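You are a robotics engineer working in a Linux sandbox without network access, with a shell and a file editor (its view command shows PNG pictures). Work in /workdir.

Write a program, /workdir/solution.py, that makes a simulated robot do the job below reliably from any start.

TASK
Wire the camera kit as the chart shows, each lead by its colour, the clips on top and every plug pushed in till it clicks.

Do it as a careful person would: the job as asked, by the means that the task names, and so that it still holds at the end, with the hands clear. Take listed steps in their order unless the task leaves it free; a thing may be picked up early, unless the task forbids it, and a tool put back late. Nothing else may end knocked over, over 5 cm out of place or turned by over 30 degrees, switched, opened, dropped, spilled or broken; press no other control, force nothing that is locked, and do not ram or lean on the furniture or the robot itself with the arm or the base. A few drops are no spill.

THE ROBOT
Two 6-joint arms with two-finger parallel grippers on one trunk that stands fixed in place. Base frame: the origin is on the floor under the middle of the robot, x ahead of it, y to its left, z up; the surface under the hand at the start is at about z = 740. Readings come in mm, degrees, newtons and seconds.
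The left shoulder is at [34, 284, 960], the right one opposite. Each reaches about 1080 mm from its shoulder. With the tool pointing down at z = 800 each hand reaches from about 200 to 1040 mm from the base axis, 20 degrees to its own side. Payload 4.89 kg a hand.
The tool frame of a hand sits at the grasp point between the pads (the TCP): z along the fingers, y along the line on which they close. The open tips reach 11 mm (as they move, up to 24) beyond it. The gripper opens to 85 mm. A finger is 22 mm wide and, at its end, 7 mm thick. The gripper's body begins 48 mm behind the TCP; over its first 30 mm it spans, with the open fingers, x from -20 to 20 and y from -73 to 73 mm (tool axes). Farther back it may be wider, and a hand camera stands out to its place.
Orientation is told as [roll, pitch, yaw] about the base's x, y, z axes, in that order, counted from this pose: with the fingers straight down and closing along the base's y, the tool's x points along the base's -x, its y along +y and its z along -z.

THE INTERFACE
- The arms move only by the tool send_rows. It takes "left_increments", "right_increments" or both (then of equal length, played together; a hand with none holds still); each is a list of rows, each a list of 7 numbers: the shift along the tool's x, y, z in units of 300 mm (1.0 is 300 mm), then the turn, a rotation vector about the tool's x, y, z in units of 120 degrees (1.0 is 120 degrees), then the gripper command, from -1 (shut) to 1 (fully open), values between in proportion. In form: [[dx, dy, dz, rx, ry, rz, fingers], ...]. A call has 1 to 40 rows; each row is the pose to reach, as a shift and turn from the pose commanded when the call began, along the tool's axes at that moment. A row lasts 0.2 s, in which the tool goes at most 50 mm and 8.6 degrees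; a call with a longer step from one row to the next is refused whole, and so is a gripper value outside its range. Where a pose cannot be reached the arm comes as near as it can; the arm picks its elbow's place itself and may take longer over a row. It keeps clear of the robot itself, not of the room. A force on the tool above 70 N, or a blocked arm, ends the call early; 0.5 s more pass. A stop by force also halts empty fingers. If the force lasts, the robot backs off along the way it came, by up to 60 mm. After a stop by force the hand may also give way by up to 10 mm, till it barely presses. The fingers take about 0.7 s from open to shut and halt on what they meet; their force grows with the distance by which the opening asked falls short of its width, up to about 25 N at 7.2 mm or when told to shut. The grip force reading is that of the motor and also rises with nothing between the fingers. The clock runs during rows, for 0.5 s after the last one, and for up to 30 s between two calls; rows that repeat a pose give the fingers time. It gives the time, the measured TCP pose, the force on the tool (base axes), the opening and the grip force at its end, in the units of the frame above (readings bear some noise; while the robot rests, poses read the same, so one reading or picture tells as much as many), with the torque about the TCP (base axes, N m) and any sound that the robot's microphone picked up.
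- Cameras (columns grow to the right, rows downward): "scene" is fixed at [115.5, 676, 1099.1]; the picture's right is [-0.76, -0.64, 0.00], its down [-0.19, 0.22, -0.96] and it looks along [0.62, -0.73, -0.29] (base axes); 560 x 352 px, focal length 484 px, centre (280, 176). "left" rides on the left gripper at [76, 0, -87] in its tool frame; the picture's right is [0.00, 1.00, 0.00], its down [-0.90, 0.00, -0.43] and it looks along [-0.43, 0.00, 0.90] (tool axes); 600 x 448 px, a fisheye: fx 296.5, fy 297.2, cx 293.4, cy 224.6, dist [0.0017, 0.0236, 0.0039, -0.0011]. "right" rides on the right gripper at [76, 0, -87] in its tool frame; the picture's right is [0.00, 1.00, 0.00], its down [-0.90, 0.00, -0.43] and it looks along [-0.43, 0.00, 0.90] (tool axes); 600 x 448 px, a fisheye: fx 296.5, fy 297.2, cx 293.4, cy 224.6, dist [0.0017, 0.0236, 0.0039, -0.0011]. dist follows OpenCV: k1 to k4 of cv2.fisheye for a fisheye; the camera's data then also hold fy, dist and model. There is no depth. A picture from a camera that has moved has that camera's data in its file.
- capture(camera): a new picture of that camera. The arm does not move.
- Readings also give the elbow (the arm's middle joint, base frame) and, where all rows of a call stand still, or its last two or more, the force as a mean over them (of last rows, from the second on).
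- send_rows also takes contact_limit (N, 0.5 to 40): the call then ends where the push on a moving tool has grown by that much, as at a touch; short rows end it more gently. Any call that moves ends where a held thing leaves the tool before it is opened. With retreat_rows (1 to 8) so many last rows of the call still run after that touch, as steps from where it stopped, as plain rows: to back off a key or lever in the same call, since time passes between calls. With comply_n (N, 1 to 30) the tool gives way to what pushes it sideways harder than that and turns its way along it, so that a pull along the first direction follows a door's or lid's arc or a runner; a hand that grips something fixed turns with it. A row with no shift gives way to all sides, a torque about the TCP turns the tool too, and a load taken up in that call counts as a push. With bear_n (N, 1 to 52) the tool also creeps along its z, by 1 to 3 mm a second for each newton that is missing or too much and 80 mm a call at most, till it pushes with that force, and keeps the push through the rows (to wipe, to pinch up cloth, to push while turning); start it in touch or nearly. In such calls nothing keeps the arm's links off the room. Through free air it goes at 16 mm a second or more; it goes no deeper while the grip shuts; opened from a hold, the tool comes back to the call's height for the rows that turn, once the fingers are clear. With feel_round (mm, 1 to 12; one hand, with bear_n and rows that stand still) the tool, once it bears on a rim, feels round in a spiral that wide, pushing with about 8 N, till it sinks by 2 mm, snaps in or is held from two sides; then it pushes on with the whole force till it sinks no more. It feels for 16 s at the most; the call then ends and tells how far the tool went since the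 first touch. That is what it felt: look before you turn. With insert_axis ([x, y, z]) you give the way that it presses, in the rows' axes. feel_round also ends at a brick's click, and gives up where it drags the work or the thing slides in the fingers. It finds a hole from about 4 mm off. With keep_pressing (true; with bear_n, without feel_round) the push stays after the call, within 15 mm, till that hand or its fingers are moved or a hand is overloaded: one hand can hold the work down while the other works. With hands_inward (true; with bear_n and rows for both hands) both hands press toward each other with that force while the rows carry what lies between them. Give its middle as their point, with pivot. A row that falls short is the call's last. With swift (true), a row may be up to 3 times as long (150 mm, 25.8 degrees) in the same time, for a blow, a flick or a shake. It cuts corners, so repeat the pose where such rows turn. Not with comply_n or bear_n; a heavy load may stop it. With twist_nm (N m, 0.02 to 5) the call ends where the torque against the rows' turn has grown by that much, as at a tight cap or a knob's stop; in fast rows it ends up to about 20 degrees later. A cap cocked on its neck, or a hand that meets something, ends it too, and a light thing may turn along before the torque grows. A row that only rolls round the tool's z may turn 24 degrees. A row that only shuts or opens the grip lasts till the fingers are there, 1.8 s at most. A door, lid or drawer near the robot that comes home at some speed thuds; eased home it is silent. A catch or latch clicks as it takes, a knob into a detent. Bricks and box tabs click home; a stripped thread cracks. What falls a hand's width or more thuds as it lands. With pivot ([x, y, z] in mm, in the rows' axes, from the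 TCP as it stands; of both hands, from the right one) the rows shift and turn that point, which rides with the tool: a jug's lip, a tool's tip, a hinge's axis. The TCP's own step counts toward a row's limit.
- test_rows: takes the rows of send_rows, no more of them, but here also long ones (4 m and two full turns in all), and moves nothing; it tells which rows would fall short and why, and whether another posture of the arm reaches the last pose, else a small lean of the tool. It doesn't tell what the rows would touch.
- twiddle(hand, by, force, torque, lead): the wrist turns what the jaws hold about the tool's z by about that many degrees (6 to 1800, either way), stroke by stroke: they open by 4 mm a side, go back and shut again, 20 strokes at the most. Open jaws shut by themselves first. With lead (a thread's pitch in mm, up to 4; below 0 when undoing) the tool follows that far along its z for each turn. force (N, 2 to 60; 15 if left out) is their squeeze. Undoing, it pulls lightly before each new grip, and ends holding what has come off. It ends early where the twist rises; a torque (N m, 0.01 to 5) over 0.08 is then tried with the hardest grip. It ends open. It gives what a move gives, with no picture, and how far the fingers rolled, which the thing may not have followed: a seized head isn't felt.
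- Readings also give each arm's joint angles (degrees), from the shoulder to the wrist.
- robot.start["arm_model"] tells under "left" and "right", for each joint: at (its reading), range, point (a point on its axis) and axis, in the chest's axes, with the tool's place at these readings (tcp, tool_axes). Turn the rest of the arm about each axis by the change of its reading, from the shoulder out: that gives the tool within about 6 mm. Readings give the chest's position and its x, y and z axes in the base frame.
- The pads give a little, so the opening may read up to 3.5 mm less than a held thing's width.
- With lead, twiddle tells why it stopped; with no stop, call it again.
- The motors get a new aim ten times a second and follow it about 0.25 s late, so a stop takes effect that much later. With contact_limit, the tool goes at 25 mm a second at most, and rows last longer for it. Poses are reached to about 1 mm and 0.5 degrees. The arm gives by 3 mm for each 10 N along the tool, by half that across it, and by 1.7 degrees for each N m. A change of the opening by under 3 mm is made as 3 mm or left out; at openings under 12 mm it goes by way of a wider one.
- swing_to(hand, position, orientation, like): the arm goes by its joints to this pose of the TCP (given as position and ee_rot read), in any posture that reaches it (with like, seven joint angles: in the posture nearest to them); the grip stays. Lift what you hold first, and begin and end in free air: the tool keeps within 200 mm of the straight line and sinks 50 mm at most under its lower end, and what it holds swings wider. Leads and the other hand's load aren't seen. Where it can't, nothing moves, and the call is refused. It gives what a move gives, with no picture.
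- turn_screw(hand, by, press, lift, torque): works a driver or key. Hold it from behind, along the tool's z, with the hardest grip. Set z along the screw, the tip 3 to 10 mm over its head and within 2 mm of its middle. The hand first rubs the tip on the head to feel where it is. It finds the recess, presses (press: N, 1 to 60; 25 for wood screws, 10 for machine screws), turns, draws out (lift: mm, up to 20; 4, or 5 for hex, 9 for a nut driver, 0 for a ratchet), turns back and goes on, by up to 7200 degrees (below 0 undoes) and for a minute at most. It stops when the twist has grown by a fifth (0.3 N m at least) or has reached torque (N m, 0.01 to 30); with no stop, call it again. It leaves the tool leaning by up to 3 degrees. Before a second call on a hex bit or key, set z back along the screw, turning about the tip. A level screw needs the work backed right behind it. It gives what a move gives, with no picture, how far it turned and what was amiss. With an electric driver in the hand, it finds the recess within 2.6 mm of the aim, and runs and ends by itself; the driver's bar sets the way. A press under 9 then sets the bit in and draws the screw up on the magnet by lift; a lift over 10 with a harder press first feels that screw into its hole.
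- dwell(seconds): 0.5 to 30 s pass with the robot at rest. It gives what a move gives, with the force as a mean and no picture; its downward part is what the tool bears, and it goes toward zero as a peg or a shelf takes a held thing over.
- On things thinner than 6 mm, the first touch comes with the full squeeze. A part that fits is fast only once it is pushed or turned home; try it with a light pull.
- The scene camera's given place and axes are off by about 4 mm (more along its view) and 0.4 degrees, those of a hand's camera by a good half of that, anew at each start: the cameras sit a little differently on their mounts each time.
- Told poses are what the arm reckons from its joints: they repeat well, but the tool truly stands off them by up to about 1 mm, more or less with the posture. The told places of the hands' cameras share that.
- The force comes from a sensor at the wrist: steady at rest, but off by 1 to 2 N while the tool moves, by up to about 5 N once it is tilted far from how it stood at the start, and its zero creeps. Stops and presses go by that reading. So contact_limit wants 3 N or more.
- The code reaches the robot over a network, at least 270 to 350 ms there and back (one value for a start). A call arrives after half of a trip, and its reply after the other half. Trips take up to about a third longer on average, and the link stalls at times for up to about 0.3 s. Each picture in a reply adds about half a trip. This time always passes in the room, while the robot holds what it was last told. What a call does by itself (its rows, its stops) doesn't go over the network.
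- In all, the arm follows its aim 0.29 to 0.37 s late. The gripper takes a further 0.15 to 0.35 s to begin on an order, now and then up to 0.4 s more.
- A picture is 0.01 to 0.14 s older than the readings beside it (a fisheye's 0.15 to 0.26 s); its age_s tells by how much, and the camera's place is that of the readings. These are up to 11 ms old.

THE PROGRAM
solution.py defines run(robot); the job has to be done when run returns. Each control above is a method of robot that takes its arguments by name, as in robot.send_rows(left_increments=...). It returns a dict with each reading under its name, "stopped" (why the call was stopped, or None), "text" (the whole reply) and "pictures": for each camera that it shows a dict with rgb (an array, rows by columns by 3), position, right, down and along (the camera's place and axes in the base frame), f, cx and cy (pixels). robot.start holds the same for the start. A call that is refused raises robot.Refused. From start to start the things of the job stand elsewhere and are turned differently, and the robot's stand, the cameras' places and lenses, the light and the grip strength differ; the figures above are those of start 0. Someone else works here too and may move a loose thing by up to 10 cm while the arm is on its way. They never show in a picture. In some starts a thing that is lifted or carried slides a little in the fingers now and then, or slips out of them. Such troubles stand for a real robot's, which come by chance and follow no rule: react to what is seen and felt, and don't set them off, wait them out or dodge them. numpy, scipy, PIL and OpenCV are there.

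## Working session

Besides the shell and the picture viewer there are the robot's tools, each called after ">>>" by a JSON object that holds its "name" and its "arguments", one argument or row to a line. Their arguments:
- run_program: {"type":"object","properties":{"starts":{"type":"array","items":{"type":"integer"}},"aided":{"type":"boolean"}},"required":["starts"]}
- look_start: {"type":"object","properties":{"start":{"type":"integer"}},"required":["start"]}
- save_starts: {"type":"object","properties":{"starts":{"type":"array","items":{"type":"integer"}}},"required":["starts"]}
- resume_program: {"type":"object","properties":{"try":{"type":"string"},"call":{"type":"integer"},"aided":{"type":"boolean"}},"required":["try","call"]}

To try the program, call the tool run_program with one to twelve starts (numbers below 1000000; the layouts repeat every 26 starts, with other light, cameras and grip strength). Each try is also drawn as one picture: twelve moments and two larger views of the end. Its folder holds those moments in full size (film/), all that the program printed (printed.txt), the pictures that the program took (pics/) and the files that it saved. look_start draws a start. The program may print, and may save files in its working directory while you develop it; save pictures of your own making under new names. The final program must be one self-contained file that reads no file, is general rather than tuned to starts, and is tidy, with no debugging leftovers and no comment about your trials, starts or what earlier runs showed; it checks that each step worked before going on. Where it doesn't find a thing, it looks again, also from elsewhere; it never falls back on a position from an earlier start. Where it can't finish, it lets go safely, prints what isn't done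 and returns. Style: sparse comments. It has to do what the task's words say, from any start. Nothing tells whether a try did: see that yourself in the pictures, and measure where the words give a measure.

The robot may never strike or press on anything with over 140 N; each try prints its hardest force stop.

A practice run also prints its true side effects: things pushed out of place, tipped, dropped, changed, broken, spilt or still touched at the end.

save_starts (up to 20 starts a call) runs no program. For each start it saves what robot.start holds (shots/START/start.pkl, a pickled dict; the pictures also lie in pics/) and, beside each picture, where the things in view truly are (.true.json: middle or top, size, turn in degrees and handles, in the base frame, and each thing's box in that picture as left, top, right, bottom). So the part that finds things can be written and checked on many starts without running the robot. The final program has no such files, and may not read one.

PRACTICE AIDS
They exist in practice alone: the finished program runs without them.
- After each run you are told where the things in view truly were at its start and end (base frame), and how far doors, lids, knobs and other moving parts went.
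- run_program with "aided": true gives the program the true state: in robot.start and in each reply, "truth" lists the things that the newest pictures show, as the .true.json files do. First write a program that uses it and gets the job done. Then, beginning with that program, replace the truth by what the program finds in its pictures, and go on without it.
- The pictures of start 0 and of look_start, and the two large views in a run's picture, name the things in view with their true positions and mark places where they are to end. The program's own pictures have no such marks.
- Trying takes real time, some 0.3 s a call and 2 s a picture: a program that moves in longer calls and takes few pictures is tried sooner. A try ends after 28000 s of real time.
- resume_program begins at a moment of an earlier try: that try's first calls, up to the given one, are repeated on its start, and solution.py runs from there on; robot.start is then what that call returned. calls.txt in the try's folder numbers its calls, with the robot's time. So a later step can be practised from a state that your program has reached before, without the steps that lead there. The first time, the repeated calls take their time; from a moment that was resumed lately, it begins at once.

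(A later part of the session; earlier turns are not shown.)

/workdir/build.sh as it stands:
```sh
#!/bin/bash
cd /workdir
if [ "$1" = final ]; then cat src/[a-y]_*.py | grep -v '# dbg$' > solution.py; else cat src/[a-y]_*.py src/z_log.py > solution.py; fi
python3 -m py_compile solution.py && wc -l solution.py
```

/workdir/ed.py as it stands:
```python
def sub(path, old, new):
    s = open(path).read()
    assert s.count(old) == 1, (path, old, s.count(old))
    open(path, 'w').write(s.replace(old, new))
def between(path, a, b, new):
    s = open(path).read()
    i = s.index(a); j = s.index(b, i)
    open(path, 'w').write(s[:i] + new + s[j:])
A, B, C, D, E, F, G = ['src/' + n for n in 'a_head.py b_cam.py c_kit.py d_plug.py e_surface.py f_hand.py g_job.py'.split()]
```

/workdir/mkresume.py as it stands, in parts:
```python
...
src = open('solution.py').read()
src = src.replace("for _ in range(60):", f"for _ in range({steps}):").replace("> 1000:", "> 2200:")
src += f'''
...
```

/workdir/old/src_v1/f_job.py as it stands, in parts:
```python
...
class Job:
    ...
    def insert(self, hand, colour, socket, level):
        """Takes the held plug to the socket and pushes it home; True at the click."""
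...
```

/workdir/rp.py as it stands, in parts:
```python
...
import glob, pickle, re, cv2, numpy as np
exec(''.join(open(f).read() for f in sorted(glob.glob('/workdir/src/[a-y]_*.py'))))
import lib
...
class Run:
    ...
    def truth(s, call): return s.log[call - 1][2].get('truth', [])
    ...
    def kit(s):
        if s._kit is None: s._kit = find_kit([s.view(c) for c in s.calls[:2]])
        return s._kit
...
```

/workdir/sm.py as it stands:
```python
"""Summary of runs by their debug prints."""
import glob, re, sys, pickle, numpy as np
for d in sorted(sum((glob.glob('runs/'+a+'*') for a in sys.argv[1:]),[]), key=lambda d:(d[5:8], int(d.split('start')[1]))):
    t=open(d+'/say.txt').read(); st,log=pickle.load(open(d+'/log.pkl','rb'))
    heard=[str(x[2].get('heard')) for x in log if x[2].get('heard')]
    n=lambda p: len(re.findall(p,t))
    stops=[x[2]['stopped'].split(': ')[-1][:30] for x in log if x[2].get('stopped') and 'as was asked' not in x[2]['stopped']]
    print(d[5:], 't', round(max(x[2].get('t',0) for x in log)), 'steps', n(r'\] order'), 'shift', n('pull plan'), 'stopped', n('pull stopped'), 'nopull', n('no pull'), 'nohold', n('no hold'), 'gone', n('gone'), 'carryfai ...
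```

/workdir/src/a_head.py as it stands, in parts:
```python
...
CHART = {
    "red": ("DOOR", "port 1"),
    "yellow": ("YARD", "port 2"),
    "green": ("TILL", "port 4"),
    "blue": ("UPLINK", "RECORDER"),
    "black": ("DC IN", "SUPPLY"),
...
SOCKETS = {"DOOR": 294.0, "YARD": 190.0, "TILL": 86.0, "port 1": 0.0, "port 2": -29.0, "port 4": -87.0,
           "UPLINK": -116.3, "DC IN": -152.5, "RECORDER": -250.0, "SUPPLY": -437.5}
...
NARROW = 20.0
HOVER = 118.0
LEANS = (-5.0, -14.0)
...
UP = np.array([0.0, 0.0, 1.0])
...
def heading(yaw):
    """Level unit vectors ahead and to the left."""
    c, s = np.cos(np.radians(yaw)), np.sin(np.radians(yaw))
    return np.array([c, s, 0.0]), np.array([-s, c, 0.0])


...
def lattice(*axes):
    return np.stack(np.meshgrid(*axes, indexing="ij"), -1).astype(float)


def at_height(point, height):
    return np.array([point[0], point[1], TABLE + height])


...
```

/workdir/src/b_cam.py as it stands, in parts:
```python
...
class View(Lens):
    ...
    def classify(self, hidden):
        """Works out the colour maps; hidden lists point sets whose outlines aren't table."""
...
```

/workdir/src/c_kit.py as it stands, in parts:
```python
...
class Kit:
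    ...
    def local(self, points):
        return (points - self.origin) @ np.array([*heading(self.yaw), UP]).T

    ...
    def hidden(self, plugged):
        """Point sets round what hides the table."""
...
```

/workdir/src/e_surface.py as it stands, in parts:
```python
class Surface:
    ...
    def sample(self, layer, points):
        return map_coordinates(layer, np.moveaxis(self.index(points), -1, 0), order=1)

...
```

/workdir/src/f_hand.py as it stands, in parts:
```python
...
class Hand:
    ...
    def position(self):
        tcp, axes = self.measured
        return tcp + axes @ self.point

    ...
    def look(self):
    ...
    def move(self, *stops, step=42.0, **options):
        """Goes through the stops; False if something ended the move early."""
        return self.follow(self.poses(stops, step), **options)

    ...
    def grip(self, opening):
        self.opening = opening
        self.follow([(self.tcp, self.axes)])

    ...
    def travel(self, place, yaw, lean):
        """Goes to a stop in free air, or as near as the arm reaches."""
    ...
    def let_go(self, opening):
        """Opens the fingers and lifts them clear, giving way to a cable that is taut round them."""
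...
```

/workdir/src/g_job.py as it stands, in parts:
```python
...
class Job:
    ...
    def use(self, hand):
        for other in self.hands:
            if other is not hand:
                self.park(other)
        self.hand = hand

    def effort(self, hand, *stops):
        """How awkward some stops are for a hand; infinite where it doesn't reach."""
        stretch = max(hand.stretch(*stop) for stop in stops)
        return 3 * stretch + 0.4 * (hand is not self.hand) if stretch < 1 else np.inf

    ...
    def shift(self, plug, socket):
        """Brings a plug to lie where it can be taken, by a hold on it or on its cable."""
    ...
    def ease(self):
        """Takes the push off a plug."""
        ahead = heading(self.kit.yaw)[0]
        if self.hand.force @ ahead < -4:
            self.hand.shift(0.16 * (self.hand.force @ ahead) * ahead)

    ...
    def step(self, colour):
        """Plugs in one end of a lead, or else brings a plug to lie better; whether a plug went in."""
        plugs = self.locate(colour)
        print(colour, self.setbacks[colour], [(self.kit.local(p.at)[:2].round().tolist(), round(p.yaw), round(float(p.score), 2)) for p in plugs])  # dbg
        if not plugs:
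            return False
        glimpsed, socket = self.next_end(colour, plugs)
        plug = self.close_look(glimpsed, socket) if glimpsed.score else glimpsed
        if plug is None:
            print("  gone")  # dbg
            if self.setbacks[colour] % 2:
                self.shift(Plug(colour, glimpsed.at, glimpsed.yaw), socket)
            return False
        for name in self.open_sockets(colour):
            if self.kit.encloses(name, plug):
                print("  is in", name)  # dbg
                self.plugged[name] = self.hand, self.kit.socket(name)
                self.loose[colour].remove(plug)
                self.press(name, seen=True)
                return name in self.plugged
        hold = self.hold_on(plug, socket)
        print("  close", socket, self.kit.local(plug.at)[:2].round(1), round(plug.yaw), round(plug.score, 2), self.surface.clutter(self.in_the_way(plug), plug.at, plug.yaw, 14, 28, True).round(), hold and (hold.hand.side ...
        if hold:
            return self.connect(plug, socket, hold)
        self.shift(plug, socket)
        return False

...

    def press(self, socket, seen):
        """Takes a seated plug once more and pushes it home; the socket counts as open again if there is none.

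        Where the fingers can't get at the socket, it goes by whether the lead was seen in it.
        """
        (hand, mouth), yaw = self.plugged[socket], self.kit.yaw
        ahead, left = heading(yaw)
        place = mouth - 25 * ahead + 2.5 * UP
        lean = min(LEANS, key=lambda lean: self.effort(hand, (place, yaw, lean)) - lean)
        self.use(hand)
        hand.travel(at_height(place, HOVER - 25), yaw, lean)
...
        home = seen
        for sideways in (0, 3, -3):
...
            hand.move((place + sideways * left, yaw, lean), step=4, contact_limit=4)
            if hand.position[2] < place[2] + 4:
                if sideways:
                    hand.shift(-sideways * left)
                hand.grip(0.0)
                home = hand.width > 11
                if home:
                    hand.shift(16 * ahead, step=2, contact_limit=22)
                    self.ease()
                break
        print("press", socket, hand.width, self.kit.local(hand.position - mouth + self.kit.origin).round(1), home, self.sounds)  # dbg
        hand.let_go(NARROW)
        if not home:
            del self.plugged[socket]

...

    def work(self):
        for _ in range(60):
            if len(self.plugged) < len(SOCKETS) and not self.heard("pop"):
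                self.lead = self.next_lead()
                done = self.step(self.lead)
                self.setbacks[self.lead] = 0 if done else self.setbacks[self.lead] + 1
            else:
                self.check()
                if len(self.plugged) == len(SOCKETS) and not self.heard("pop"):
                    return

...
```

```bash
cd /workdir && cat > /tmp/e9.py <<'EOF'
import sys; sys.path.insert(0,'/workdir')
from ed import *
between(G, '    def press(self, socket, seen):', '    def work(self):', '''    def sees_plug(self, socket):
        """Whether the hand, right above a socket, sees the lead's boot there."""
        view = self.hand.look()
        view.classify(self.kit.hidden(self.plugged))
        colour = next(colour for colour, sockets in CHART.items() if socket in sockets)
        boot = self.plugged[socket][1] + lattice(np.arange(-42, -27, 2), np.arange(-6, 7)) @ np.array(heading(self.kit.yaw))
        print("  sees", view.sample(view.unmasked[colour], boot + 3 * UP).max(1).mean())  # dbg
        return view.sample(view.unmasked[colour], boot + 3 * UP).max(1).mean() > 0.5

    def press(self, socket):
        """Takes a seated plug once more and pushes it home; the socket counts as open again if there is none."""
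        (hand, mouth), yaw = self.plugged[socket], self.kit.yaw
        ahead, left = heading(yaw)
        lean = min(LEANS, key=lambda lean: self.effort(hand, (mouth - 15 * ahead, yaw, lean)) - lean)
        self.use(hand)
        hand.travel(at_height(mouth - 25 * ahead, HOVER - 25), yaw, lean)
        hand.opening = NARROW if any(0 < abs(SOCKETS[socket] - other) < 32 for other in SOCKETS.values()) else 32.0
        for before, sideways in ((25, 0), (19, 3), (19, -3)):
            place = mouth - before * ahead + 2.5 * UP
            hand.move((place + sideways * left + 20 * UP, yaw, lean), step=12)
            hand.move((place + sideways * left, yaw, lean), step=4, contact_limit=4)
            if hand.position[2] < place[2] + 4:
                if sideways:
                    hand.shift(-sideways * left)
                hand.grip(0.0)
                there = hand.width > 11
                if there:
                    hand.shift(16 * ahead, step=2, contact_limit=22)
                    self.ease()
                break
        else:
            hand.move((mouth - 25 * ahead + 30 * UP, yaw, lean), step=12)
            there = self.sees_plug(socket)
        print("press", socket, hand.width, self.kit.local(hand.position - mouth + self.kit.origin).round(1), there, self.sounds)  # dbg
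        hand.let_go(NARROW)
        if not there:
            del self.plugged[socket]

    def check(self):
        """Pushes every plug home again, since a tug on a lead draws its plugs out without a sound."""
        self.sounds.clear()
        for socket in sorted(self.plugged, key=lambda name: (self.plugged[name][0] is not self.hand, SOCKETS[name])):
            self.press(socket)

''')
sub(G, 'self.press(name, seen=True)', 'self.press(name)')
EOF
python3 /tmp/e9.py; cat > t25.py <<'EOF'
"""Offline: sees_plug on the line-up pictures (neighbouring sockets, seated or empty) and close looks."""
from rp import *
from t24 import replay
import sys, glob
res={True:[],False:[]}
for d in sorted(glob.glob('runs/022*'))[:8]:
    r=Run(d[5:]); kit=r.kit
    for c in r.calls[4:]:
        v=r.view(c); x,y,z=kit.local(v.tcp)
        if z>150 or x<-75: continue
        tr=[kit.local(np.array(t['centre'],float)) for t in r.truth(c) if 'plug' in t['name']]
        near=[n for n in SOCKETS if abs(SOCKETS[n]-y)<45 and (z>80 or abs(SOCKETS[n]-y)>20)]
        if not near: continue
        v.classify(kit.hidden([]))
        for n in near:
            col=next(k for k,s in CHART.items() if n in s)
            boot=kit.socket(n)+lattice(np.arange(-42,-27,2),np.arange(-6,7))@np.array(heading(kit.yaw))
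            s=v.sample(v.unmasked[col],boot+3*UP).max(1).mean()
            seated=any(abs(p[1]-SOCKETS[n])<5 and p[0]>-20 and p[2]>20 for p in tr)
            res[seated].append((col[:3],round(float(s),2),int(z),int(y-SOCKETS[n])))
for k,v in res.items(): print(k,sorted(v,key=lambda a:a[1]))
EOF
python3 t25.py
```

```text
True [('yel', 0.87, 45, 29), ('bla', 0.98, 136, 30), ('yel', 1.0, 45, 29), ('yel', 1.0, 135, -34), ('gre', 1.0, 45, -27), ('bla', 1.0, 45, 37), ('red', 1.0, 46, -28), ('gre', 1.0, 50, -28), ('bla', 1.0, 50, 36), ('yel', 1.0, 46, 28), ('yel', 1.0, 136, -32), ('gre', 1.0, 136, 25), ('gre', 1.0, 135, 6), ('gre', 1.0, 46, -29), ('blu', 1.0, 46, -36), ('red', 1.0, 46, -28), ('red', 1.0, 136, 30), ('red', 1.0, 136, 31), ('red', 1.0, 136, 31), ('red', 1.0, 136, 12), ('gre', 1.0, 45, -29), ('blu', 1.0, 45, -35), ('yel', 1.0, 44, 28), ('yel', 1.0, 45, 30), ('gre', 1.0, 136, -34), ('gre', 1.0, 46, -28), ('bla', 1.0, 46, 36), ('blu', 1.0, 45, 29), ('red', 1.0, 135, -20), ('red', 1.0, 135, -20), ('red', 1.0, 135, 10), ('red', 1.0, 46, -29), ('red', 1.0, 136, -8), ('red', 1.0, 136, 19), ('red', 1.0, 136, 19), ('red', 1.0, 136, 19), ('red', 1.0, 135, 19), ('red', 1.0, 135, 19), ('blu', 1.0, 44, -36), ('blu', 1.0, 136, 10), ('blu', 1.0, 136, 19), ('blu', 1.0, 136, 20), ('blu', 1.0, 135, 36), ('blu', 1.0, 45, 29), ('blu', 1.0, 43, -37), ('yel', 1.0, 50, 28), ('yel', 1.0, 45, 29), ('red', 1.0, 135, -43), ('red', 1.0, 45, -28), ('red', 1.0, 135, 35), ('red', 1.0, 135, 36), ('red', 1.0, 135, 37), ('red', 1.0, 135, 36), ('red', 1.0, 135, 36), ('gre', 1.0, 45, -29), ('blu', 1.0, 135, -40), ('blu', 1.0, 45, -36), ('red', 1.0, 136, 32)]
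False [('gre', 0.0, 136, 11), ('red', 0.0, 45, -28), ('blu', 0.0, 135, 5), ('blu', 0.0, 135, -36), ('yel', 0.0, 136, -20), ('gre', 0.0, 136, 37), ('yel', 0.0, 45, 29), ('blu', 0.0, 135, 22), ('blu', 0.0, 46, -35), ('red', 0.0, 51, -29), ('blu', 0.0, 135, 35), ('bla', 0.0, 136, -8), ('blu', 0.0, 136, -42), ('bla', 0.0, 136, -6), ('bla', 0.0, 136, -23), ('yel', 0.0, 49, 28), ('yel', 0.0, 136, -4), ('yel', 0.0, 135, 30), ('bla', 0.0, 135, -18), ('red', 0.0, 135, 38), ('gre', 0.0, 135, 5), ('blu', 0.0, 135, 34), ('yel', 0.0, 135, 16), ('red', 0.0, 45, -29), ('red', 0.0, 44, -27), ('blu', 0.0, 136, -5), ('yel', 0.0, 46, 29), ('gre', 0.0, 45, -29), ('yel', 0.0, 135, 8), ('gre', 0.0, 136, -30), ('gre', 0.0, 44, -29), ('red', 0.0, 135, 28), ('gre', 0.0, 135, 7), ('red', 0.0, 46, -28), ('bla', 0.0, 136, 24), ('red', 0.0, 136, -29), ('red', 0.0, 136, 21), ('red', 0.0, 135, 29), ('yel', 0.0, 44, 28), ('yel', 0.0, 135, -14), ('gre', 0.0, 135, 43), ('yel', 0.0, 136, 5), ('bla', 0.0, 135, -4), ('yel', 0.0, 135, 36), ('blu', 0.01, 45, -35), ('blu', 0.01, 45, -36), ('blu', 0.04, 45, 29), ('blu', 0.06, 46, 29), ('blu', 0.06, 46, 29), ('blu', 0.08, 45, 29), ('blu', 0.12, 45, 28), ('blu', 0.14, 44, 28), ('bla', 0.22, 46, 36), ('bla', 0.32, 44, 35), ('bla', 0.32, 45, 36), ('bla', 0.41, 45, 36), ('gre', 0.47, 136, -6), ('bla', 0.66, 45, 36), ('gre', 0.94, 136, -18), ('gre', 1.0, 136, -9), ('gre', 1.0, 136, -9)]
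```

```bash
cd /workdir && sed -i 's/boot + 3 \* UP).max(1).mean() > 0.5/boot + 3 * UP).max(1).mean() > 0.75/' src/g_job.py && sed -i 's/> 1000:/> 1200:/' src/z_log.py && sed -i 's/"> 1000:"/"> 1200:"/' mkresume.py && ./build.sh && cp -r src old/src_v7_027
```

```text
1472 solution.py
```

>>> {"name": "run_program", "arguments": {
  "starts": [78,81,62,64,66,70,73,74,76,79,83,86],
  "aided": true
}}

```text
start 78: the program ran to its end; ended at 629 s after 282 calls; force stops 0; side effects: none; picture: runs/027_start78/film.png
truly, at the start (base frame, mm): red lead middle [562.0, 169.0, 743.0]; red plug middle [701.0, 219.0, 747.0], turned -95.0 degrees; red plug middle [674.0, 71.0, 746.0], turned -104.0 degrees; yellow lead middle [586.0, 266.0, 744.0]; yellow plug middle [670.0, 380.0, 746.0], turned -63.0 degrees; yellow plug middle [731.0, 268.0, 746.0], turned -63.0 degrees; green lead middle [664.0, -15.0, 743.0]; green plug middle [775.0, 74.0, 746.0], turned -78.0 degrees; green plug middle [803.0, -51.0, 746.0], turned -78.0 degrees; blue lead middle [523.0, -109.0, 743.0]; blue plug middle [641.0, -40.0, 747.0], turned -89.0 degrees; blue plug middle [660.0, -162.0, 746.0], turned -86.0 degrees; black lead middle [651.0, -342.0, 743.0]; black plug middle [791.0, -365.0, 746.0], turned -126.0 degrees; black plug middle [716.0, -468.0, 746.0], turned -126.0 degrees
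truly, at the end (base frame, mm): red lead middle [735.0, 183.0, 759.0]; red plug middle [819.0, 340.0, 766.0], turned -90.0 degrees; red plug middle [819.0, 45.0, 766.0], turned -90.0 degrees; yellow lead middle [744.0, 169.0, 762.0]; yellow plug middle [819.0, 235.0, 766.0], turned -90.0 degrees; yellow plug middle [818.0, 16.0, 766.0], turned -91.0 degrees; green lead middle [693.0, 47.0, 750.0]; green plug middle [819.0, 130.0, 766.0], turned -90.0 degrees; green plug middle [819.0, -42.0, 766.0], turned -90.0 degrees; blue lead middle [692.0, -135.0, 750.0]; blue plug middle [819.0, -73.0, 766.0], turned -90.0 degrees; blue plug middle [819.0, -205.0, 766.0], turned -90.0 degrees; black lead middle [707.0, -248.0, 752.0]; black plug middle [817.0, -108.0, 766.0], turned -90.0 degrees; black plug middle [817.0, -392.0, 766.0], turned -90.0 degrees
real 1328 in calls 1270 pictures 40 119

start 81: the program ran to its end; ended at 610 s after 280 calls; force stops 0; side effects: none; picture: runs/027_start81/film.png
truly, at the start (base frame, mm): red lead middle [572.0, 109.0, 744.0]; red plug middle [705.0, 190.0, 746.0], turned -81.0 degrees; red plug middle [694.0, 49.0, 746.0], turned -84.0 degrees; yellow lead middle [528.0, 427.0, 743.0]; yellow plug middle [662.0, 476.0, 746.0], turned -97.0 degrees; yellow plug middle [648.0, 349.0, 746.0], turned -97.0 degrees; green lead middle [621.0, 6.0, 744.0]; green plug middle [710.0, 116.0, 746.0], turned -69.0 degrees; green plug middle [765.0, 2.0, 746.0], turned -66.0 degrees; blue lead middle [622.0, -119.0, 743.0]; blue plug middle [740.0, -37.0, 747.0], turned -83.0 degrees; blue plug middle [758.0, -168.0, 746.0], turned -83.0 degrees; black lead middle [553.0, -111.0, 745.0]; black plug middle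 [694.0, -92.0, 747.0], turned -104.0 degrees; black plug middle [653.0, -210.0, 746.0], turned -109.0 degrees
truly, at the end (base frame, mm): red lead middle [710.0, 292.0, 750.0]; red plug middle [819.0, 440.0, 766.0], turned -90.0 degrees; red plug middle [819.0, 145.0, 766.0], turned -90.0 degrees; yellow lead middle [697.0, 223.0, 752.0]; yellow plug middle [819.0, 335.0, 766.0], turned -90.0 degrees; yellow plug middle [818.0, 116.0, 766.0], turned -90.0 degrees; green lead middle [697.0, 122.0, 751.0]; green plug middle [819.0, 230.0, 766.0], turned -90.0 degrees; green plug middle [819.0, 58.0, 766.0], turned -90.0 degrees; blue lead middle [693.0, -32.0, 751.0]; blue plug middle [819.0, 27.0, 766.0], turned -90.0 degrees; blue plug middle [819.0, -105.0, 766.0], turned -90.0 degrees; black lead middle [707.0, -150.0, 751.0]; black plug middle [817.0, -8.0, 766.0], turned -90.0 degrees; black plug middle [817.0, -292.0, 766.0], turned -90.0 degrees
real 1213 in calls 1170 pictures 37 108

start 62: the program ran to its end; ended at 600 s after 281 calls; force stops 0; side effects: none; picture: runs/027_start62/film.png
truly, at the start (base frame, mm): red lead middle [557.0, 25.0, 744.0]; red plug middle [669.0, 109.0, 746.0], turned -80.0 degrees; red plug middle [698.0, -12.0, 747.0], turned -81.0 degrees; yellow lead middle [557.0, 234.0, 743.0]; yellow plug middle [690.0, 286.0, 746.0], turned -95.0 degrees; yellow plug middle [679.0, 158.0, 746.0], turned -95.0 degrees; green lead middle [661.0, 12.0, 743.0]; green plug middle [775.0, 100.0, 746.0], turned -79.0 degrees; green plug middle [799.0, -26.0, 746.0], turned -78.0 degrees; blue lead middle [651.0, -132.0, 743.0]; blue plug middle [782.0, -73.0, 746.0], turned -92.0 degrees; blue plug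 middle [777.0, -201.0, 746.0], turned -92.0 degrees; black lead middle [524.0, -384.0, 743.0]; black plug middle [646.0, -312.0, 746.0], turned -86.0 degrees; black plug middle [654.0, -440.0, 746.0], turned -86.0 degrees
truly, at the end (base frame, mm): red lead middle [717.0, 173.0, 753.0]; red plug middle [818.0, 340.0, 766.0], turned -90.0 degrees; red plug middle [818.0, 45.0, 765.0], turned -90.0 degrees; yellow lead middle [698.0, 136.0, 752.0]; yellow plug middle [818.0, 235.0, 766.0], turned -90.0 degrees; yellow plug middle [819.0, 16.0, 766.0], turned -90.0 degrees; green lead middle [693.0, 47.0, 750.0]; green plug middle [818.0, 130.0, 765.0], turned -90.0 degrees; green plug middle [819.0, -42.0, 766.0], turned -90.0 degrees; blue lead middle [691.0, -135.0, 750.0]; blue plug middle [818.0, -73.0, 766.0], turned -90.0 degrees; blue plug middle [818.0, -205.0, 765.0], turned -90.0 degrees; black lead middle [706.0, -249.0, 750.0]; black plug middle [816.0, -108.0, 764.0], turned -91.0 degrees
real 1221 in calls 1168 pictures 38 110

start 64: the program ran to its end; ended at 617 s after 293 calls; force stops 0; side effects: none; picture: runs/027_start64/film.png
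truly, at the start (base frame, mm): red lead middle [727.0, 163.0, 748.0]; red plug middle [841.0, 247.0, 746.0], turned -82.0 degrees; red plug middle [859.0, 120.0, 747.0], turned -82.0 degrees; yellow lead middle [647.0, 305.0, 743.0]; yellow plug middle [788.0, 326.0, 746.0], turned -108.0 degrees; yellow plug middle [748.0, 204.0, 746.0], turned -108.0 degrees; green lead middle [667.0, 33.0, 743.0]; green plug middle [790.0, 106.0, 746.0], turned -86.0 degrees; green plug middle [800.0, -22.0, 746.0], turned -86.0 degrees; blue lead middle [698.0, -117.0, 743.0]; blue plug middle [833.0, -69.0, 746.0], turned -97.0 degrees; blue plug middle [817.0, -196.0, 746.0], turned -97.0 degrees; black lead middle [693.0, -282.0, 743.0]; black plug middle [832.0, -252.0, 746.0], turned -104.0 degrees; black plug middle [800.0, -376.0, 746.0], turned -104.0 degrees
truly, at the end (base frame, mm): red lead middle [769.0, 222.0, 759.0]; red plug middle [869.0, 390.0, 766.0], turned -90.0 degrees; red plug middle [869.0, 95.0, 766.0], turned -90.0 degrees; yellow lead middle [748.0, 185.0, 754.0]; yellow plug middle [869.0, 285.0, 766.0], turned -90.0 degrees; yellow plug middle [868.0, 66.0, 766.0], turned -90.0 degrees; green lead middle [743.0, 87.0, 750.0]; green plug middle [869.0, 180.0, 766.0], turned -90.0 degrees; green plug middle [869.0, 8.0, 766.0], turned -90.0 degrees; blue lead middle [742.0, -85.0, 750.0]; blue plug middle [869.0, -23.0, 766.0], turned -90.0 degrees; blue plug middle [869.0, -155.0, 766.0], turned -90.0 degrees; black lead middle [757.0, -200.0, 751.0]; black plug middle [867.0, -58.0, 766.0], turned -90.0 degrees; black plug middle [866.0, -342.0, 765.0], turned -90.0 degrees
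real 1258 in calls 1192 pictures 42 121

start 66: the program ran to its end; ended at 590 s after 262 calls; force stops 0; side effects: none; picture: runs/027_start66/film.png
truly, at the start (base frame, mm): red lead middle [638.0, 27.0, 743.0]; red plug middle [755.0, 111.0, 746.0], turned -81.0 degrees; red plug middle [775.0, -16.0, 746.0], turned -81.0 degrees; yellow lead middle [651.0, 247.0, 743.0]; yellow plug middle [741.0, 358.0, 746.0], turned -66.0 degrees; yellow plug middle [794.0, 241.0, 746.0], turned -66.0 degrees; green lead middle [636.0, -196.0, 745.0]; green plug middle [733.0, -91.0, 747.0], turned -69.0 degrees; green plug middle [781.0, -213.0, 746.0], turned -73.0 degrees; blue lead middle [652.0, -199.0, 744.0]; blue plug middle [781.0, -144.0, 746.0], turned -93.0 degrees; blue plug middle [776.0, -274.0, 746.0], turned -90.0 degrees; black lead middle [530.0, -393.0, 743.0]; black plug middle [652.0, -323.0, 746.0], turned -87.0 degrees; black plug middle [659.0, -451.0, 746.0], turned -87.0 degrees
truly, at the end (base frame, mm): red lead middle [711.0, 184.0, 751.0]; red plug middle [819.0, 340.0, 766.0], turned -90.0 degrees; red plug middle [819.0, 45.0, 766.0], turned -90.0 degrees; yellow lead middle [702.0, 147.0, 751.0]; yellow plug middle [819.0, 235.0, 766.0], turned -90.0 degrees; yellow plug middle [818.0, 16.0, 766.0], turned -90.0 degrees; green lead middle [708.0, 1.0, 754.0]; green plug middle [819.0, 130.0, 766.0], turned -90.0 degrees; green plug middle [819.0, -42.0, 766.0], turned -90.0 degrees; blue lead middle [711.0, -88.0, 750.0]; blue plug middle [818.0, -73.0, 766.0], turned -90.0 degrees; blue plug middle [818.0, -205.0, 766.0], turned -90.0 degrees; black lead middle [707.0, -250.0, 751.0]; black plug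 middle [817.0, -108.0, 765.0], turned -90.0 degrees; black plug middle [817.0, -392.0, 766.0], turned -90.0 degrees
real 1239 in calls 1184 pictures 35 98

start 70: the program ran to its end; ended at 572 s after 269 calls; force stops 0; side effects: none; picture: runs/027_start70/film.png
truly, at the start (base frame, mm): red lead middle [586.0, 72.0, 743.0]; red plug middle [693.0, 167.0, 746.0], turned -75.0 degrees; red plug middle [726.0, 44.0, 746.0], turned -75.0 degrees; yellow lead middle [565.0, 157.0, 744.0]; yellow plug middle [698.0, 211.0, 746.0], turned -94.0 degrees; yellow plug middle [688.0, 84.0, 746.0], turned -94.0 degrees; green lead middle [592.0, -135.0, 744.0]; green plug middle [678.0, -17.0, 746.0], turned -61.0 degrees; green plug middle [732.0, -132.0, 746.0], turned -63.0 degrees; blue lead middle [566.0, -210.0, 743.0]; blue plug middle [644.0, -90.0, 746.0], turned -56.0 degrees; blue plug middle [709.0, -200.0, 746.0], turned -59.0 degrees; black lead middle [514.0, -362.0, 743.0]; black plug middle [623.0, -271.0, 746.0], turned -76.0 degrees; black plug middle [651.0, -396.0, 746.0], turned -77.0 degrees
truly, at the end (base frame, mm): red lead middle [710.0, 136.0, 753.0]; red plug middle [819.0, 290.0, 766.0], turned -90.0 degrees; red plug middle [819.0, -5.0, 766.0], turned -90.0 degrees; yellow lead middle [704.0, 98.0, 752.0]; yellow plug middle [819.0, 185.0, 766.0], turned -90.0 degrees; yellow plug middle [818.0, -34.0, 766.0], turned -90.0 degrees; green lead middle [693.0, -2.0, 752.0]; green plug middle [819.0, 80.0, 766.0], turned -90.0 degrees; green plug middle [819.0, -92.0, 766.0], turned -90.0 degrees; blue lead middle [692.0, -185.0, 750.0]; blue plug middle [819.0, -123.0, 766.0], turned -90.0 degrees;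 blue plug middle [819.0, -255.0, 766.0], turned -90.0 degrees; black lead middle [707.0, -300.0, 752.0]; black plug middle [817.0, -158.0, 766.0], turned -90.0 degrees; black plug middle [817.0, -442.0, 766.0], turned -90.0 degrees
real 1068 in calls 1026 pictures 36 101

start 73: the program ran to its end; ended at 591 s after 264 calls; force stops 0; side effects: none; picture: runs/027_start73/film.png
truly, at the start (base frame, mm): red lead middle [715.0, 165.0, 744.0]; red plug middle [842.0, 238.0, 746.0], turned -87.0 degrees; red plug middle [842.0, 112.0, 747.0], turned -83.0 degrees; yellow lead middle [590.0, 135.0, 743.0]; yellow plug middle [689.0, 245.0, 746.0], turned -64.0 degrees; yellow plug middle [727.0, 129.0, 747.0], turned -67.0 degrees; green lead middle [705.0, 29.0, 744.0]; green plug middle [843.0, 43.0, 746.0], turned -114.0 degrees; green plug middle [804.0, -81.0, 746.0], turned -112.0 degrees; blue lead middle [609.0, -240.0, 743.0]; blue plug middle [733.0, -168.0, 746.0], turned -86.0 degrees; blue plug middle [742.0, -296.0, 746.0], turned -86.0 degrees; black lead middle [688.0, -460.0, 743.0]; black plug middle [825.0, -424.0, 746.0], turned -102.0 degrees; black plug middle [798.0, -549.0, 746.0], turned -102.0 degrees
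truly, at the end (base frame, mm): red lead middle [760.0, 143.0, 750.0]; red plug middle [869.0, 290.0, 766.0], turned -90.0 degrees; red plug middle [868.0, -5.0, 766.0], turned -90.0 degrees; yellow lead middle [747.0, 73.0, 753.0]; yellow plug middle [868.0, 185.0, 766.0], turned -90.0 degrees; yellow plug middle [868.0, -34.0, 766.0], turned -90.0 degrees; green lead middle [744.0, 5.0, 751.0]; green plug middle [868.0, 80.0, 766.0], turned -90.0 degrees; green plug middle [868.0, -92.0, 766.0], turned -90.0 degrees; blue lead middle [742.0, -185.0, 750.0]; blue plug middle [868.0, -123.0, 766.0], turned -90.0 degrees; blue plug middle [869.0, -255.0, 766.0], turned -90.0 degrees; black lead middle [757.0, -298.0, 751.0]; black plug middle [867.0, -158.0, 765.0], turned -90.0 degrees; black plug middle [867.0, -442.0, 766.0], turned -90.0 degrees
real 1102 in calls 1059 pictures 37 104

start 74: the program ran to its end; ended at 582 s after 257 calls; force stops 0; side effects: none; picture: runs/027_start74/film.png
truly, at the start (base frame, mm): red lead middle [495.0, 240.0, 743.0]; red plug middle [635.0, 285.0, 746.0], turned -96.0 degrees; red plug middle [606.0, 151.0, 746.0], turned -103.0 degrees; yellow lead middle [577.0, 301.0, 744.0]; yellow plug middle [679.0, 405.0, 746.0], turned -73.0 degrees; yellow plug middle [716.0, 282.0, 746.0], turned -68.0 degrees; green lead middle [570.0, 81.0, 743.0]; green plug middle [713.0, 81.0, 746.0], turned -116.0 degrees; green plug middle [657.0, -34.0, 746.0], turned -116.0 degrees; blue lead middle [465.0, 104.0, 744.0]; blue plug middle [602.0, 92.0, 747.0], turned -123.0 degrees; blue plug middle [547.0, -17.0, 746.0], turned -121.0 degrees; black lead middle [502.0, -205.0, 743.0]; black plug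 middle [586.0, -91.0, 746.0], turned -63.0 degrees; black plug middle [644.0, -205.0, 746.0], turned -63.0 degrees
truly, at the end (base frame, mm): red lead middle [661.0, 332.0, 752.0]; red plug middle [769.0, 490.0, 766.0], turned -90.0 degrees; red plug middle [769.0, 195.0, 766.0], turned -90.0 degrees; yellow lead middle [652.0, 298.0, 750.0]; yellow plug middle [769.0, 385.0, 766.0], turned -90.0 degrees; yellow plug middle [769.0, 166.0, 766.0], turned -90.0 degrees; green lead middle [643.0, 192.0, 752.0]; green plug middle [769.0, 280.0, 766.0], turned -90.0 degrees; green plug middle [769.0, 108.0, 766.0], turned -90.0 degrees; blue lead middle [641.0, 7.0, 752.0]; blue plug middle [768.0, 77.0, 766.0], turned -90.0 degrees; blue plug middle [769.0, -55.0, 766.0], turned -90.0 degrees; black lead middle [657.0, -100.0, 750.0]; black plug middle [767.0, 42.0, 766.0], turned -90.0 degrees; black plug middle [767.0, -242.0, 766.0], turned -90.0 degrees
real 1097 in calls 1051 pictures 34 98

start 76: the program ran to its end; ended at 621 s after 299 calls; force stops 0; side effects: none; picture: runs/027_start76/film.png
truly, at the start (base frame, mm): red lead middle [636.0, 14.0, 743.0]; red plug middle [779.0, 41.0, 746.0], turned -104.0 degrees; red plug middle [737.0, -91.0, 746.0], turned -110.0 degrees; yellow lead middle [657.0, 149.0, 743.0]; yellow plug middle [771.0, 235.0, 746.0], turned -79.0 degrees; yellow plug middle [796.0, 110.0, 746.0], turned -79.0 degrees; green lead middle [621.0, -128.0, 744.0]; green plug middle [709.0, -6.0, 747.0], turned -61.0 degrees; green plug middle [766.0, -141.0, 746.0], turned -68.0 degrees; blue lead middle [583.0, -197.0, 744.0]; blue plug middle [723.0, -187.0, 747.0], turned -116.0 degrees; blue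 plug middle [677.0, -310.0, 746.0], turned -111.0 degrees; black lead middle [551.0, -449.0, 743.0]; black plug middle [664.0, -363.0, 746.0], turned -79.0 degrees; black plug middle [687.0, -489.0, 746.0], turned -79.0 degrees
truly, at the end (base frame, mm): red lead middle [711.0, 132.0, 753.0]; red plug middle [819.0, 290.0, 766.0], turned -90.0 degrees; red plug middle [818.0, -5.0, 766.0], turned -90.0 degrees; yellow lead middle [703.0, 100.0, 752.0]; yellow plug middle [818.0, 185.0, 766.0], turned -90.0 degrees; yellow plug middle [818.0, -34.0, 766.0], turned -90.0 degrees; green lead middle [694.0, -17.0, 751.0]; green plug middle [819.0, 80.0, 766.0], turned -90.0 degrees; green plug middle [819.0, -92.0, 766.0], turned -90.0 degrees; blue lead middle [692.0, -185.0, 750.0]; blue plug middle [819.0, -123.0, 766.0], turned -90.0 degrees; blue plug middle [819.0, -255.0, 766.0], turned -90.0 degrees; black lead middle [707.0, -300.0, 751.0]; black plug middle [817.0, -158.0, 766.0], turned -90.0 degrees
real 1202 in calls 1149 pictures 40 106

start 79: the program ran to its end; ended at 715 s after 341 calls; force stops 0; side effects: none; picture: runs/027_start79/film.png
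truly, at the start (base frame, mm): red lead middle [535.0, 192.0, 744.0]; red plug middle [646.0, 285.0, 747.0], turned -76.0 degrees; red plug middle [674.0, 154.0, 746.0], turned -79.0 degrees; yellow lead middle [610.0, 435.0, 743.0]; yellow plug middle [746.0, 479.0, 746.0], turned -99.0 degrees; yellow plug middle [726.0, 352.0, 746.0], turned -99.0 degrees; green lead middle [595.0, 193.0, 744.0]; green plug middle [738.0, 176.0, 746.0], turned -125.0 degrees; green plug middle [666.0, 69.0, 747.0], turned -122.0 degrees; blue lead middle [562.0, -20.0, 744.0]; blue plug middle [699.0, -23.0, 746.0], turned -121.0 degrees; blue plug middle [643.0, -149.0, 746.0], turned -124.0 degrees; black lead middle [505.0, -150.0, 743.0]; black plug middle [602.0, -27.0, 746.0], turned -54.0 degrees; black plug middle [643.0, -192.0, 746.0], turned -81.0 degrees
truly, at the end (base frame, mm): red lead middle [660.0, 338.0, 754.0]; red plug middle [769.0, 490.0, 766.0], turned -90.0 degrees; red plug middle [769.0, 195.0, 766.0], turned -90.0 degrees; yellow lead middle [654.0, 302.0, 753.0]; yellow plug middle [769.0, 385.0, 766.0], turned -90.0 degrees; yellow plug middle [769.0, 166.0, 766.0], turned -90.0 degrees; green lead middle [643.0, 192.0, 751.0]; green plug middle [768.0, 280.0, 766.0], turned -90.0 degrees; green plug middle [769.0, 108.0, 766.0], turned -90.0 degrees; blue lead middle [642.0, 11.0, 750.0]; blue plug middle [769.0, 77.0, 766.0], turned -90.0 degrees; blue plug middle [769.0, -55.0, 766.0], turned -90.0 degrees; black lead middle [657.0, -101.0, 752.0]; black plug middle [767.0, 42.0, 766.0], turned -90.0 degrees; black plug middle [767.0, -242.0, 766.0], turned -90.0 degrees
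real 1388 in calls 1303 pictures 56 145

start 83: the program ran to its end; ended at 616 s after 274 calls; force stops 0; side effects: none; picture: runs/027_start83/film.png
truly, at the start (base frame, mm): red lead middle [609.0, 45.0, 744.0]; red plug middle [748.0, 83.0, 746.0], turned -100.0 degrees; red plug middle [723.0, -40.0, 746.0], turned -101.0 degrees; yellow lead middle [673.0, 314.0, 743.0]; yellow plug middle [816.0, 308.0, 746.0], turned -119.0 degrees; yellow plug middle [755.0, 196.0, 746.0], turned -119.0 degrees; green lead middle [680.0, 16.0, 743.0]; green plug middle [830.0, 61.0, 746.0], turned -97.0 degrees; green plug middle [782.0, -63.0, 746.0], turned -91.0 degrees; blue lead middle [635.0, -303.0, 743.0]; blue plug middle [737.0, -202.0, 746.0], turned -72.0 degrees; blue plug middle [776.0, -324.0, 746.0], turned -72.0 degrees; black lead middle [692.0, -474.0, 743.0]; black plug middle [789.0, -371.0, 746.0], turned -70.0 degrees; black plug middle [832.0, -491.0, 746.0], turned -70.0 degrees
truly, at the end (base frame, mm): red lead middle [763.0, 126.0, 755.0]; red plug middle [868.0, 290.0, 765.0], turned -90.0 degrees; red plug middle [868.0, -5.0, 766.0], turned -90.0 degrees; yellow lead middle [750.0, 93.0, 754.0]; yellow plug middle [868.0, 185.0, 766.0], turned -90.0 degrees; yellow plug middle [868.0, -34.0, 766.0], turned -89.0 degrees; green lead middle [743.0, -2.0, 750.0]; green plug middle [869.0, 80.0, 766.0], turned -90.0 degrees; green plug middle [869.0, -92.0, 766.0], turned -90.0 degrees; blue lead middle [742.0, -185.0, 750.0]; blue plug middle [869.0, -123.0, 766.0], turned -90.0 degrees; blue plug middle [869.0, -255.0, 766.0], turned -90.0 degrees; black lead middle [757.0, -301.0, 751.0]; black plug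 middle [867.0, -158.0, 766.0], turned -90.0 degrees; black plug middle [867.0, -442.0, 765.0], turned -90.0 degrees
real 1161 in calls 1108 pictures 37 106

start 86: the program ran to its end; ended at 587 s after 280 calls; force stops 0; side effects: none; picture: runs/027_start86/film.png
truly, at the start (base frame, mm): red lead middle [662.0, 49.0, 747.0]; red plug middle [799.0, 109.0, 746.0], turned -100.0 degrees; red plug middle [776.0, -17.0, 746.0], turned -100.0 degrees; yellow lead middle [523.0, 125.0, 744.0]; yellow plug middle [621.0, 245.0, 746.0], turned -60.0 degrees; yellow plug middle [654.0, 116.0, 746.0], turned -62.0 degrees; green lead middle [558.0, -12.0, 743.0]; green plug middle [665.0, 40.0, 747.0], turned -101.0 degrees; green plug middle [703.0, -72.0, 746.0], turned -89.0 degrees; blue lead middle [660.0, -245.0, 744.0]; blue plug middle [751.0, -135.0, 746.0], turned -66.0 degrees; blue plug middle [803.0, -252.0, 746.0], turned -66.0 degrees; black lead middle [596.0, -312.0, 743.0]; black plug middle [715.0, -235.0, 746.0], turned -84.0 degrees; black plug middle [728.0, -363.0, 746.0], turned -84.0 degrees
truly, at the end (base frame, mm): red lead middle [724.0, 165.0, 756.0]; red plug middle [819.0, 340.0, 766.0], turned -90.0 degrees; red plug middle [819.0, 45.0, 766.0], turned -90.0 degrees; yellow lead middle [697.0, 123.0, 753.0]; yellow plug middle [819.0, 235.0, 766.0], turned -90.0 degrees; yellow plug middle [818.0, 16.0, 766.0], turned -91.0 degrees; green lead middle [712.0, 23.0, 754.0]; green plug middle [819.0, 130.0, 766.0], turned -90.0 degrees; green plug middle [818.0, -42.0, 766.0], turned -90.0 degrees; blue lead middle [692.0, -135.0, 750.0]; blue plug middle [819.0, -73.0, 766.0], turned -90.0 degrees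; blue plug middle [819.0, -205.0, 766.0], turned -90.0 degrees; black lead middle [707.0, -250.0, 751.0]; black plug middle [817.0, -108.0, 766.0], turned -90.0 degrees; black plug middle [817.0, -392.0, 765.0], turned -90.0 degrees
real 1154 in calls 1102 pictures 39 102
```

```bash
cd /workdir && python3 sm.py 027
```

```text
027_start62 t 600 steps 11 shift 1 stopped 0 nopull 0 nohold 0 gone 0 carryfail 0 looks 10 first 10 retry 0 tilt 0 press 10 heard {'snap': 10}  
027_start64 t 617 steps 12 shift 2 stopped 1 nopull 0 nohold 0 gone 0 carryfail 0 looks 11 first 10 retry 0 tilt 0 press 10 heard {'snap': 10}  
027_start66 t 590 steps 10 shift 0 stopped 0 nopull 0 nohold 0 gone 0 carryfail 0 looks 10 first 10 retry 0 tilt 0 press 10 heard {'snap': 10}  
027_start70 t 572 steps 11 shift 0 stopped 0 nopull 0 nohold 0 gone 0 carryfail 1 looks 10 first 10 retry 0 tilt 0 press 10 heard {'snap': 10} {'the held thing left the tool; '} 
027_start73 t 591 steps 10 shift 0 stopped 0 nopull 0 nohold 0 gone 0 carryfail 0 looks 11 first 10 retry 0 tilt 0 press 10 heard {'snap': 10}  
027_start74 t 582 steps 10 shift 0 stopped 0 nopull 0 nohold 0 gone 0 carryfail 0 looks 10 first 10 retry 0 tilt 0 press 10 heard {'snap': 10}  
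027_start76 t 620 steps 11 shift 1 stopped 0 nopull 0 nohold 0 gone 0 carryfail 0 looks 11 first 10 retry 6 tilt 1 press 10 heard {'snap': 10}  
027_start78 t 629 steps 11 shift 1 stopped 0 nopull 0 nohold 0 gone 0 carryfail 0 looks 10 first 10 retry 0 tilt 0 press 10 heard {'snap': 10}  
027_start79 t 715 steps 16 shift 4 stopped 0 nopull 2 nohold 1 gone 0 carryfail 0 looks 13 first 10 retry 0 tilt 0 press 10 heard {'snap': 10}  
027_start81 t 610 steps 11 shift 1 stopped 0 nopull 0 nohold 0 gone 0 carryfail 0 looks 10 first 10 retry 2 tilt 0 press 10 heard {'snap': 10}  
027_start83 t 616 steps 11 shift 1 stopped 0 nopull 0 nohold 0 gone 0 carryfail 0 looks 10 first 10 retry 0 tilt 0 press 10 heard {'snap': 10}  
027_start86 t 587 steps 11 shift 1 stopped 0 nopull 0 nohold 0 gone 0 carryfail 0 looks 10 first 10 retry 0 tilt 1 press 10 heard {'snap': 10}  
```

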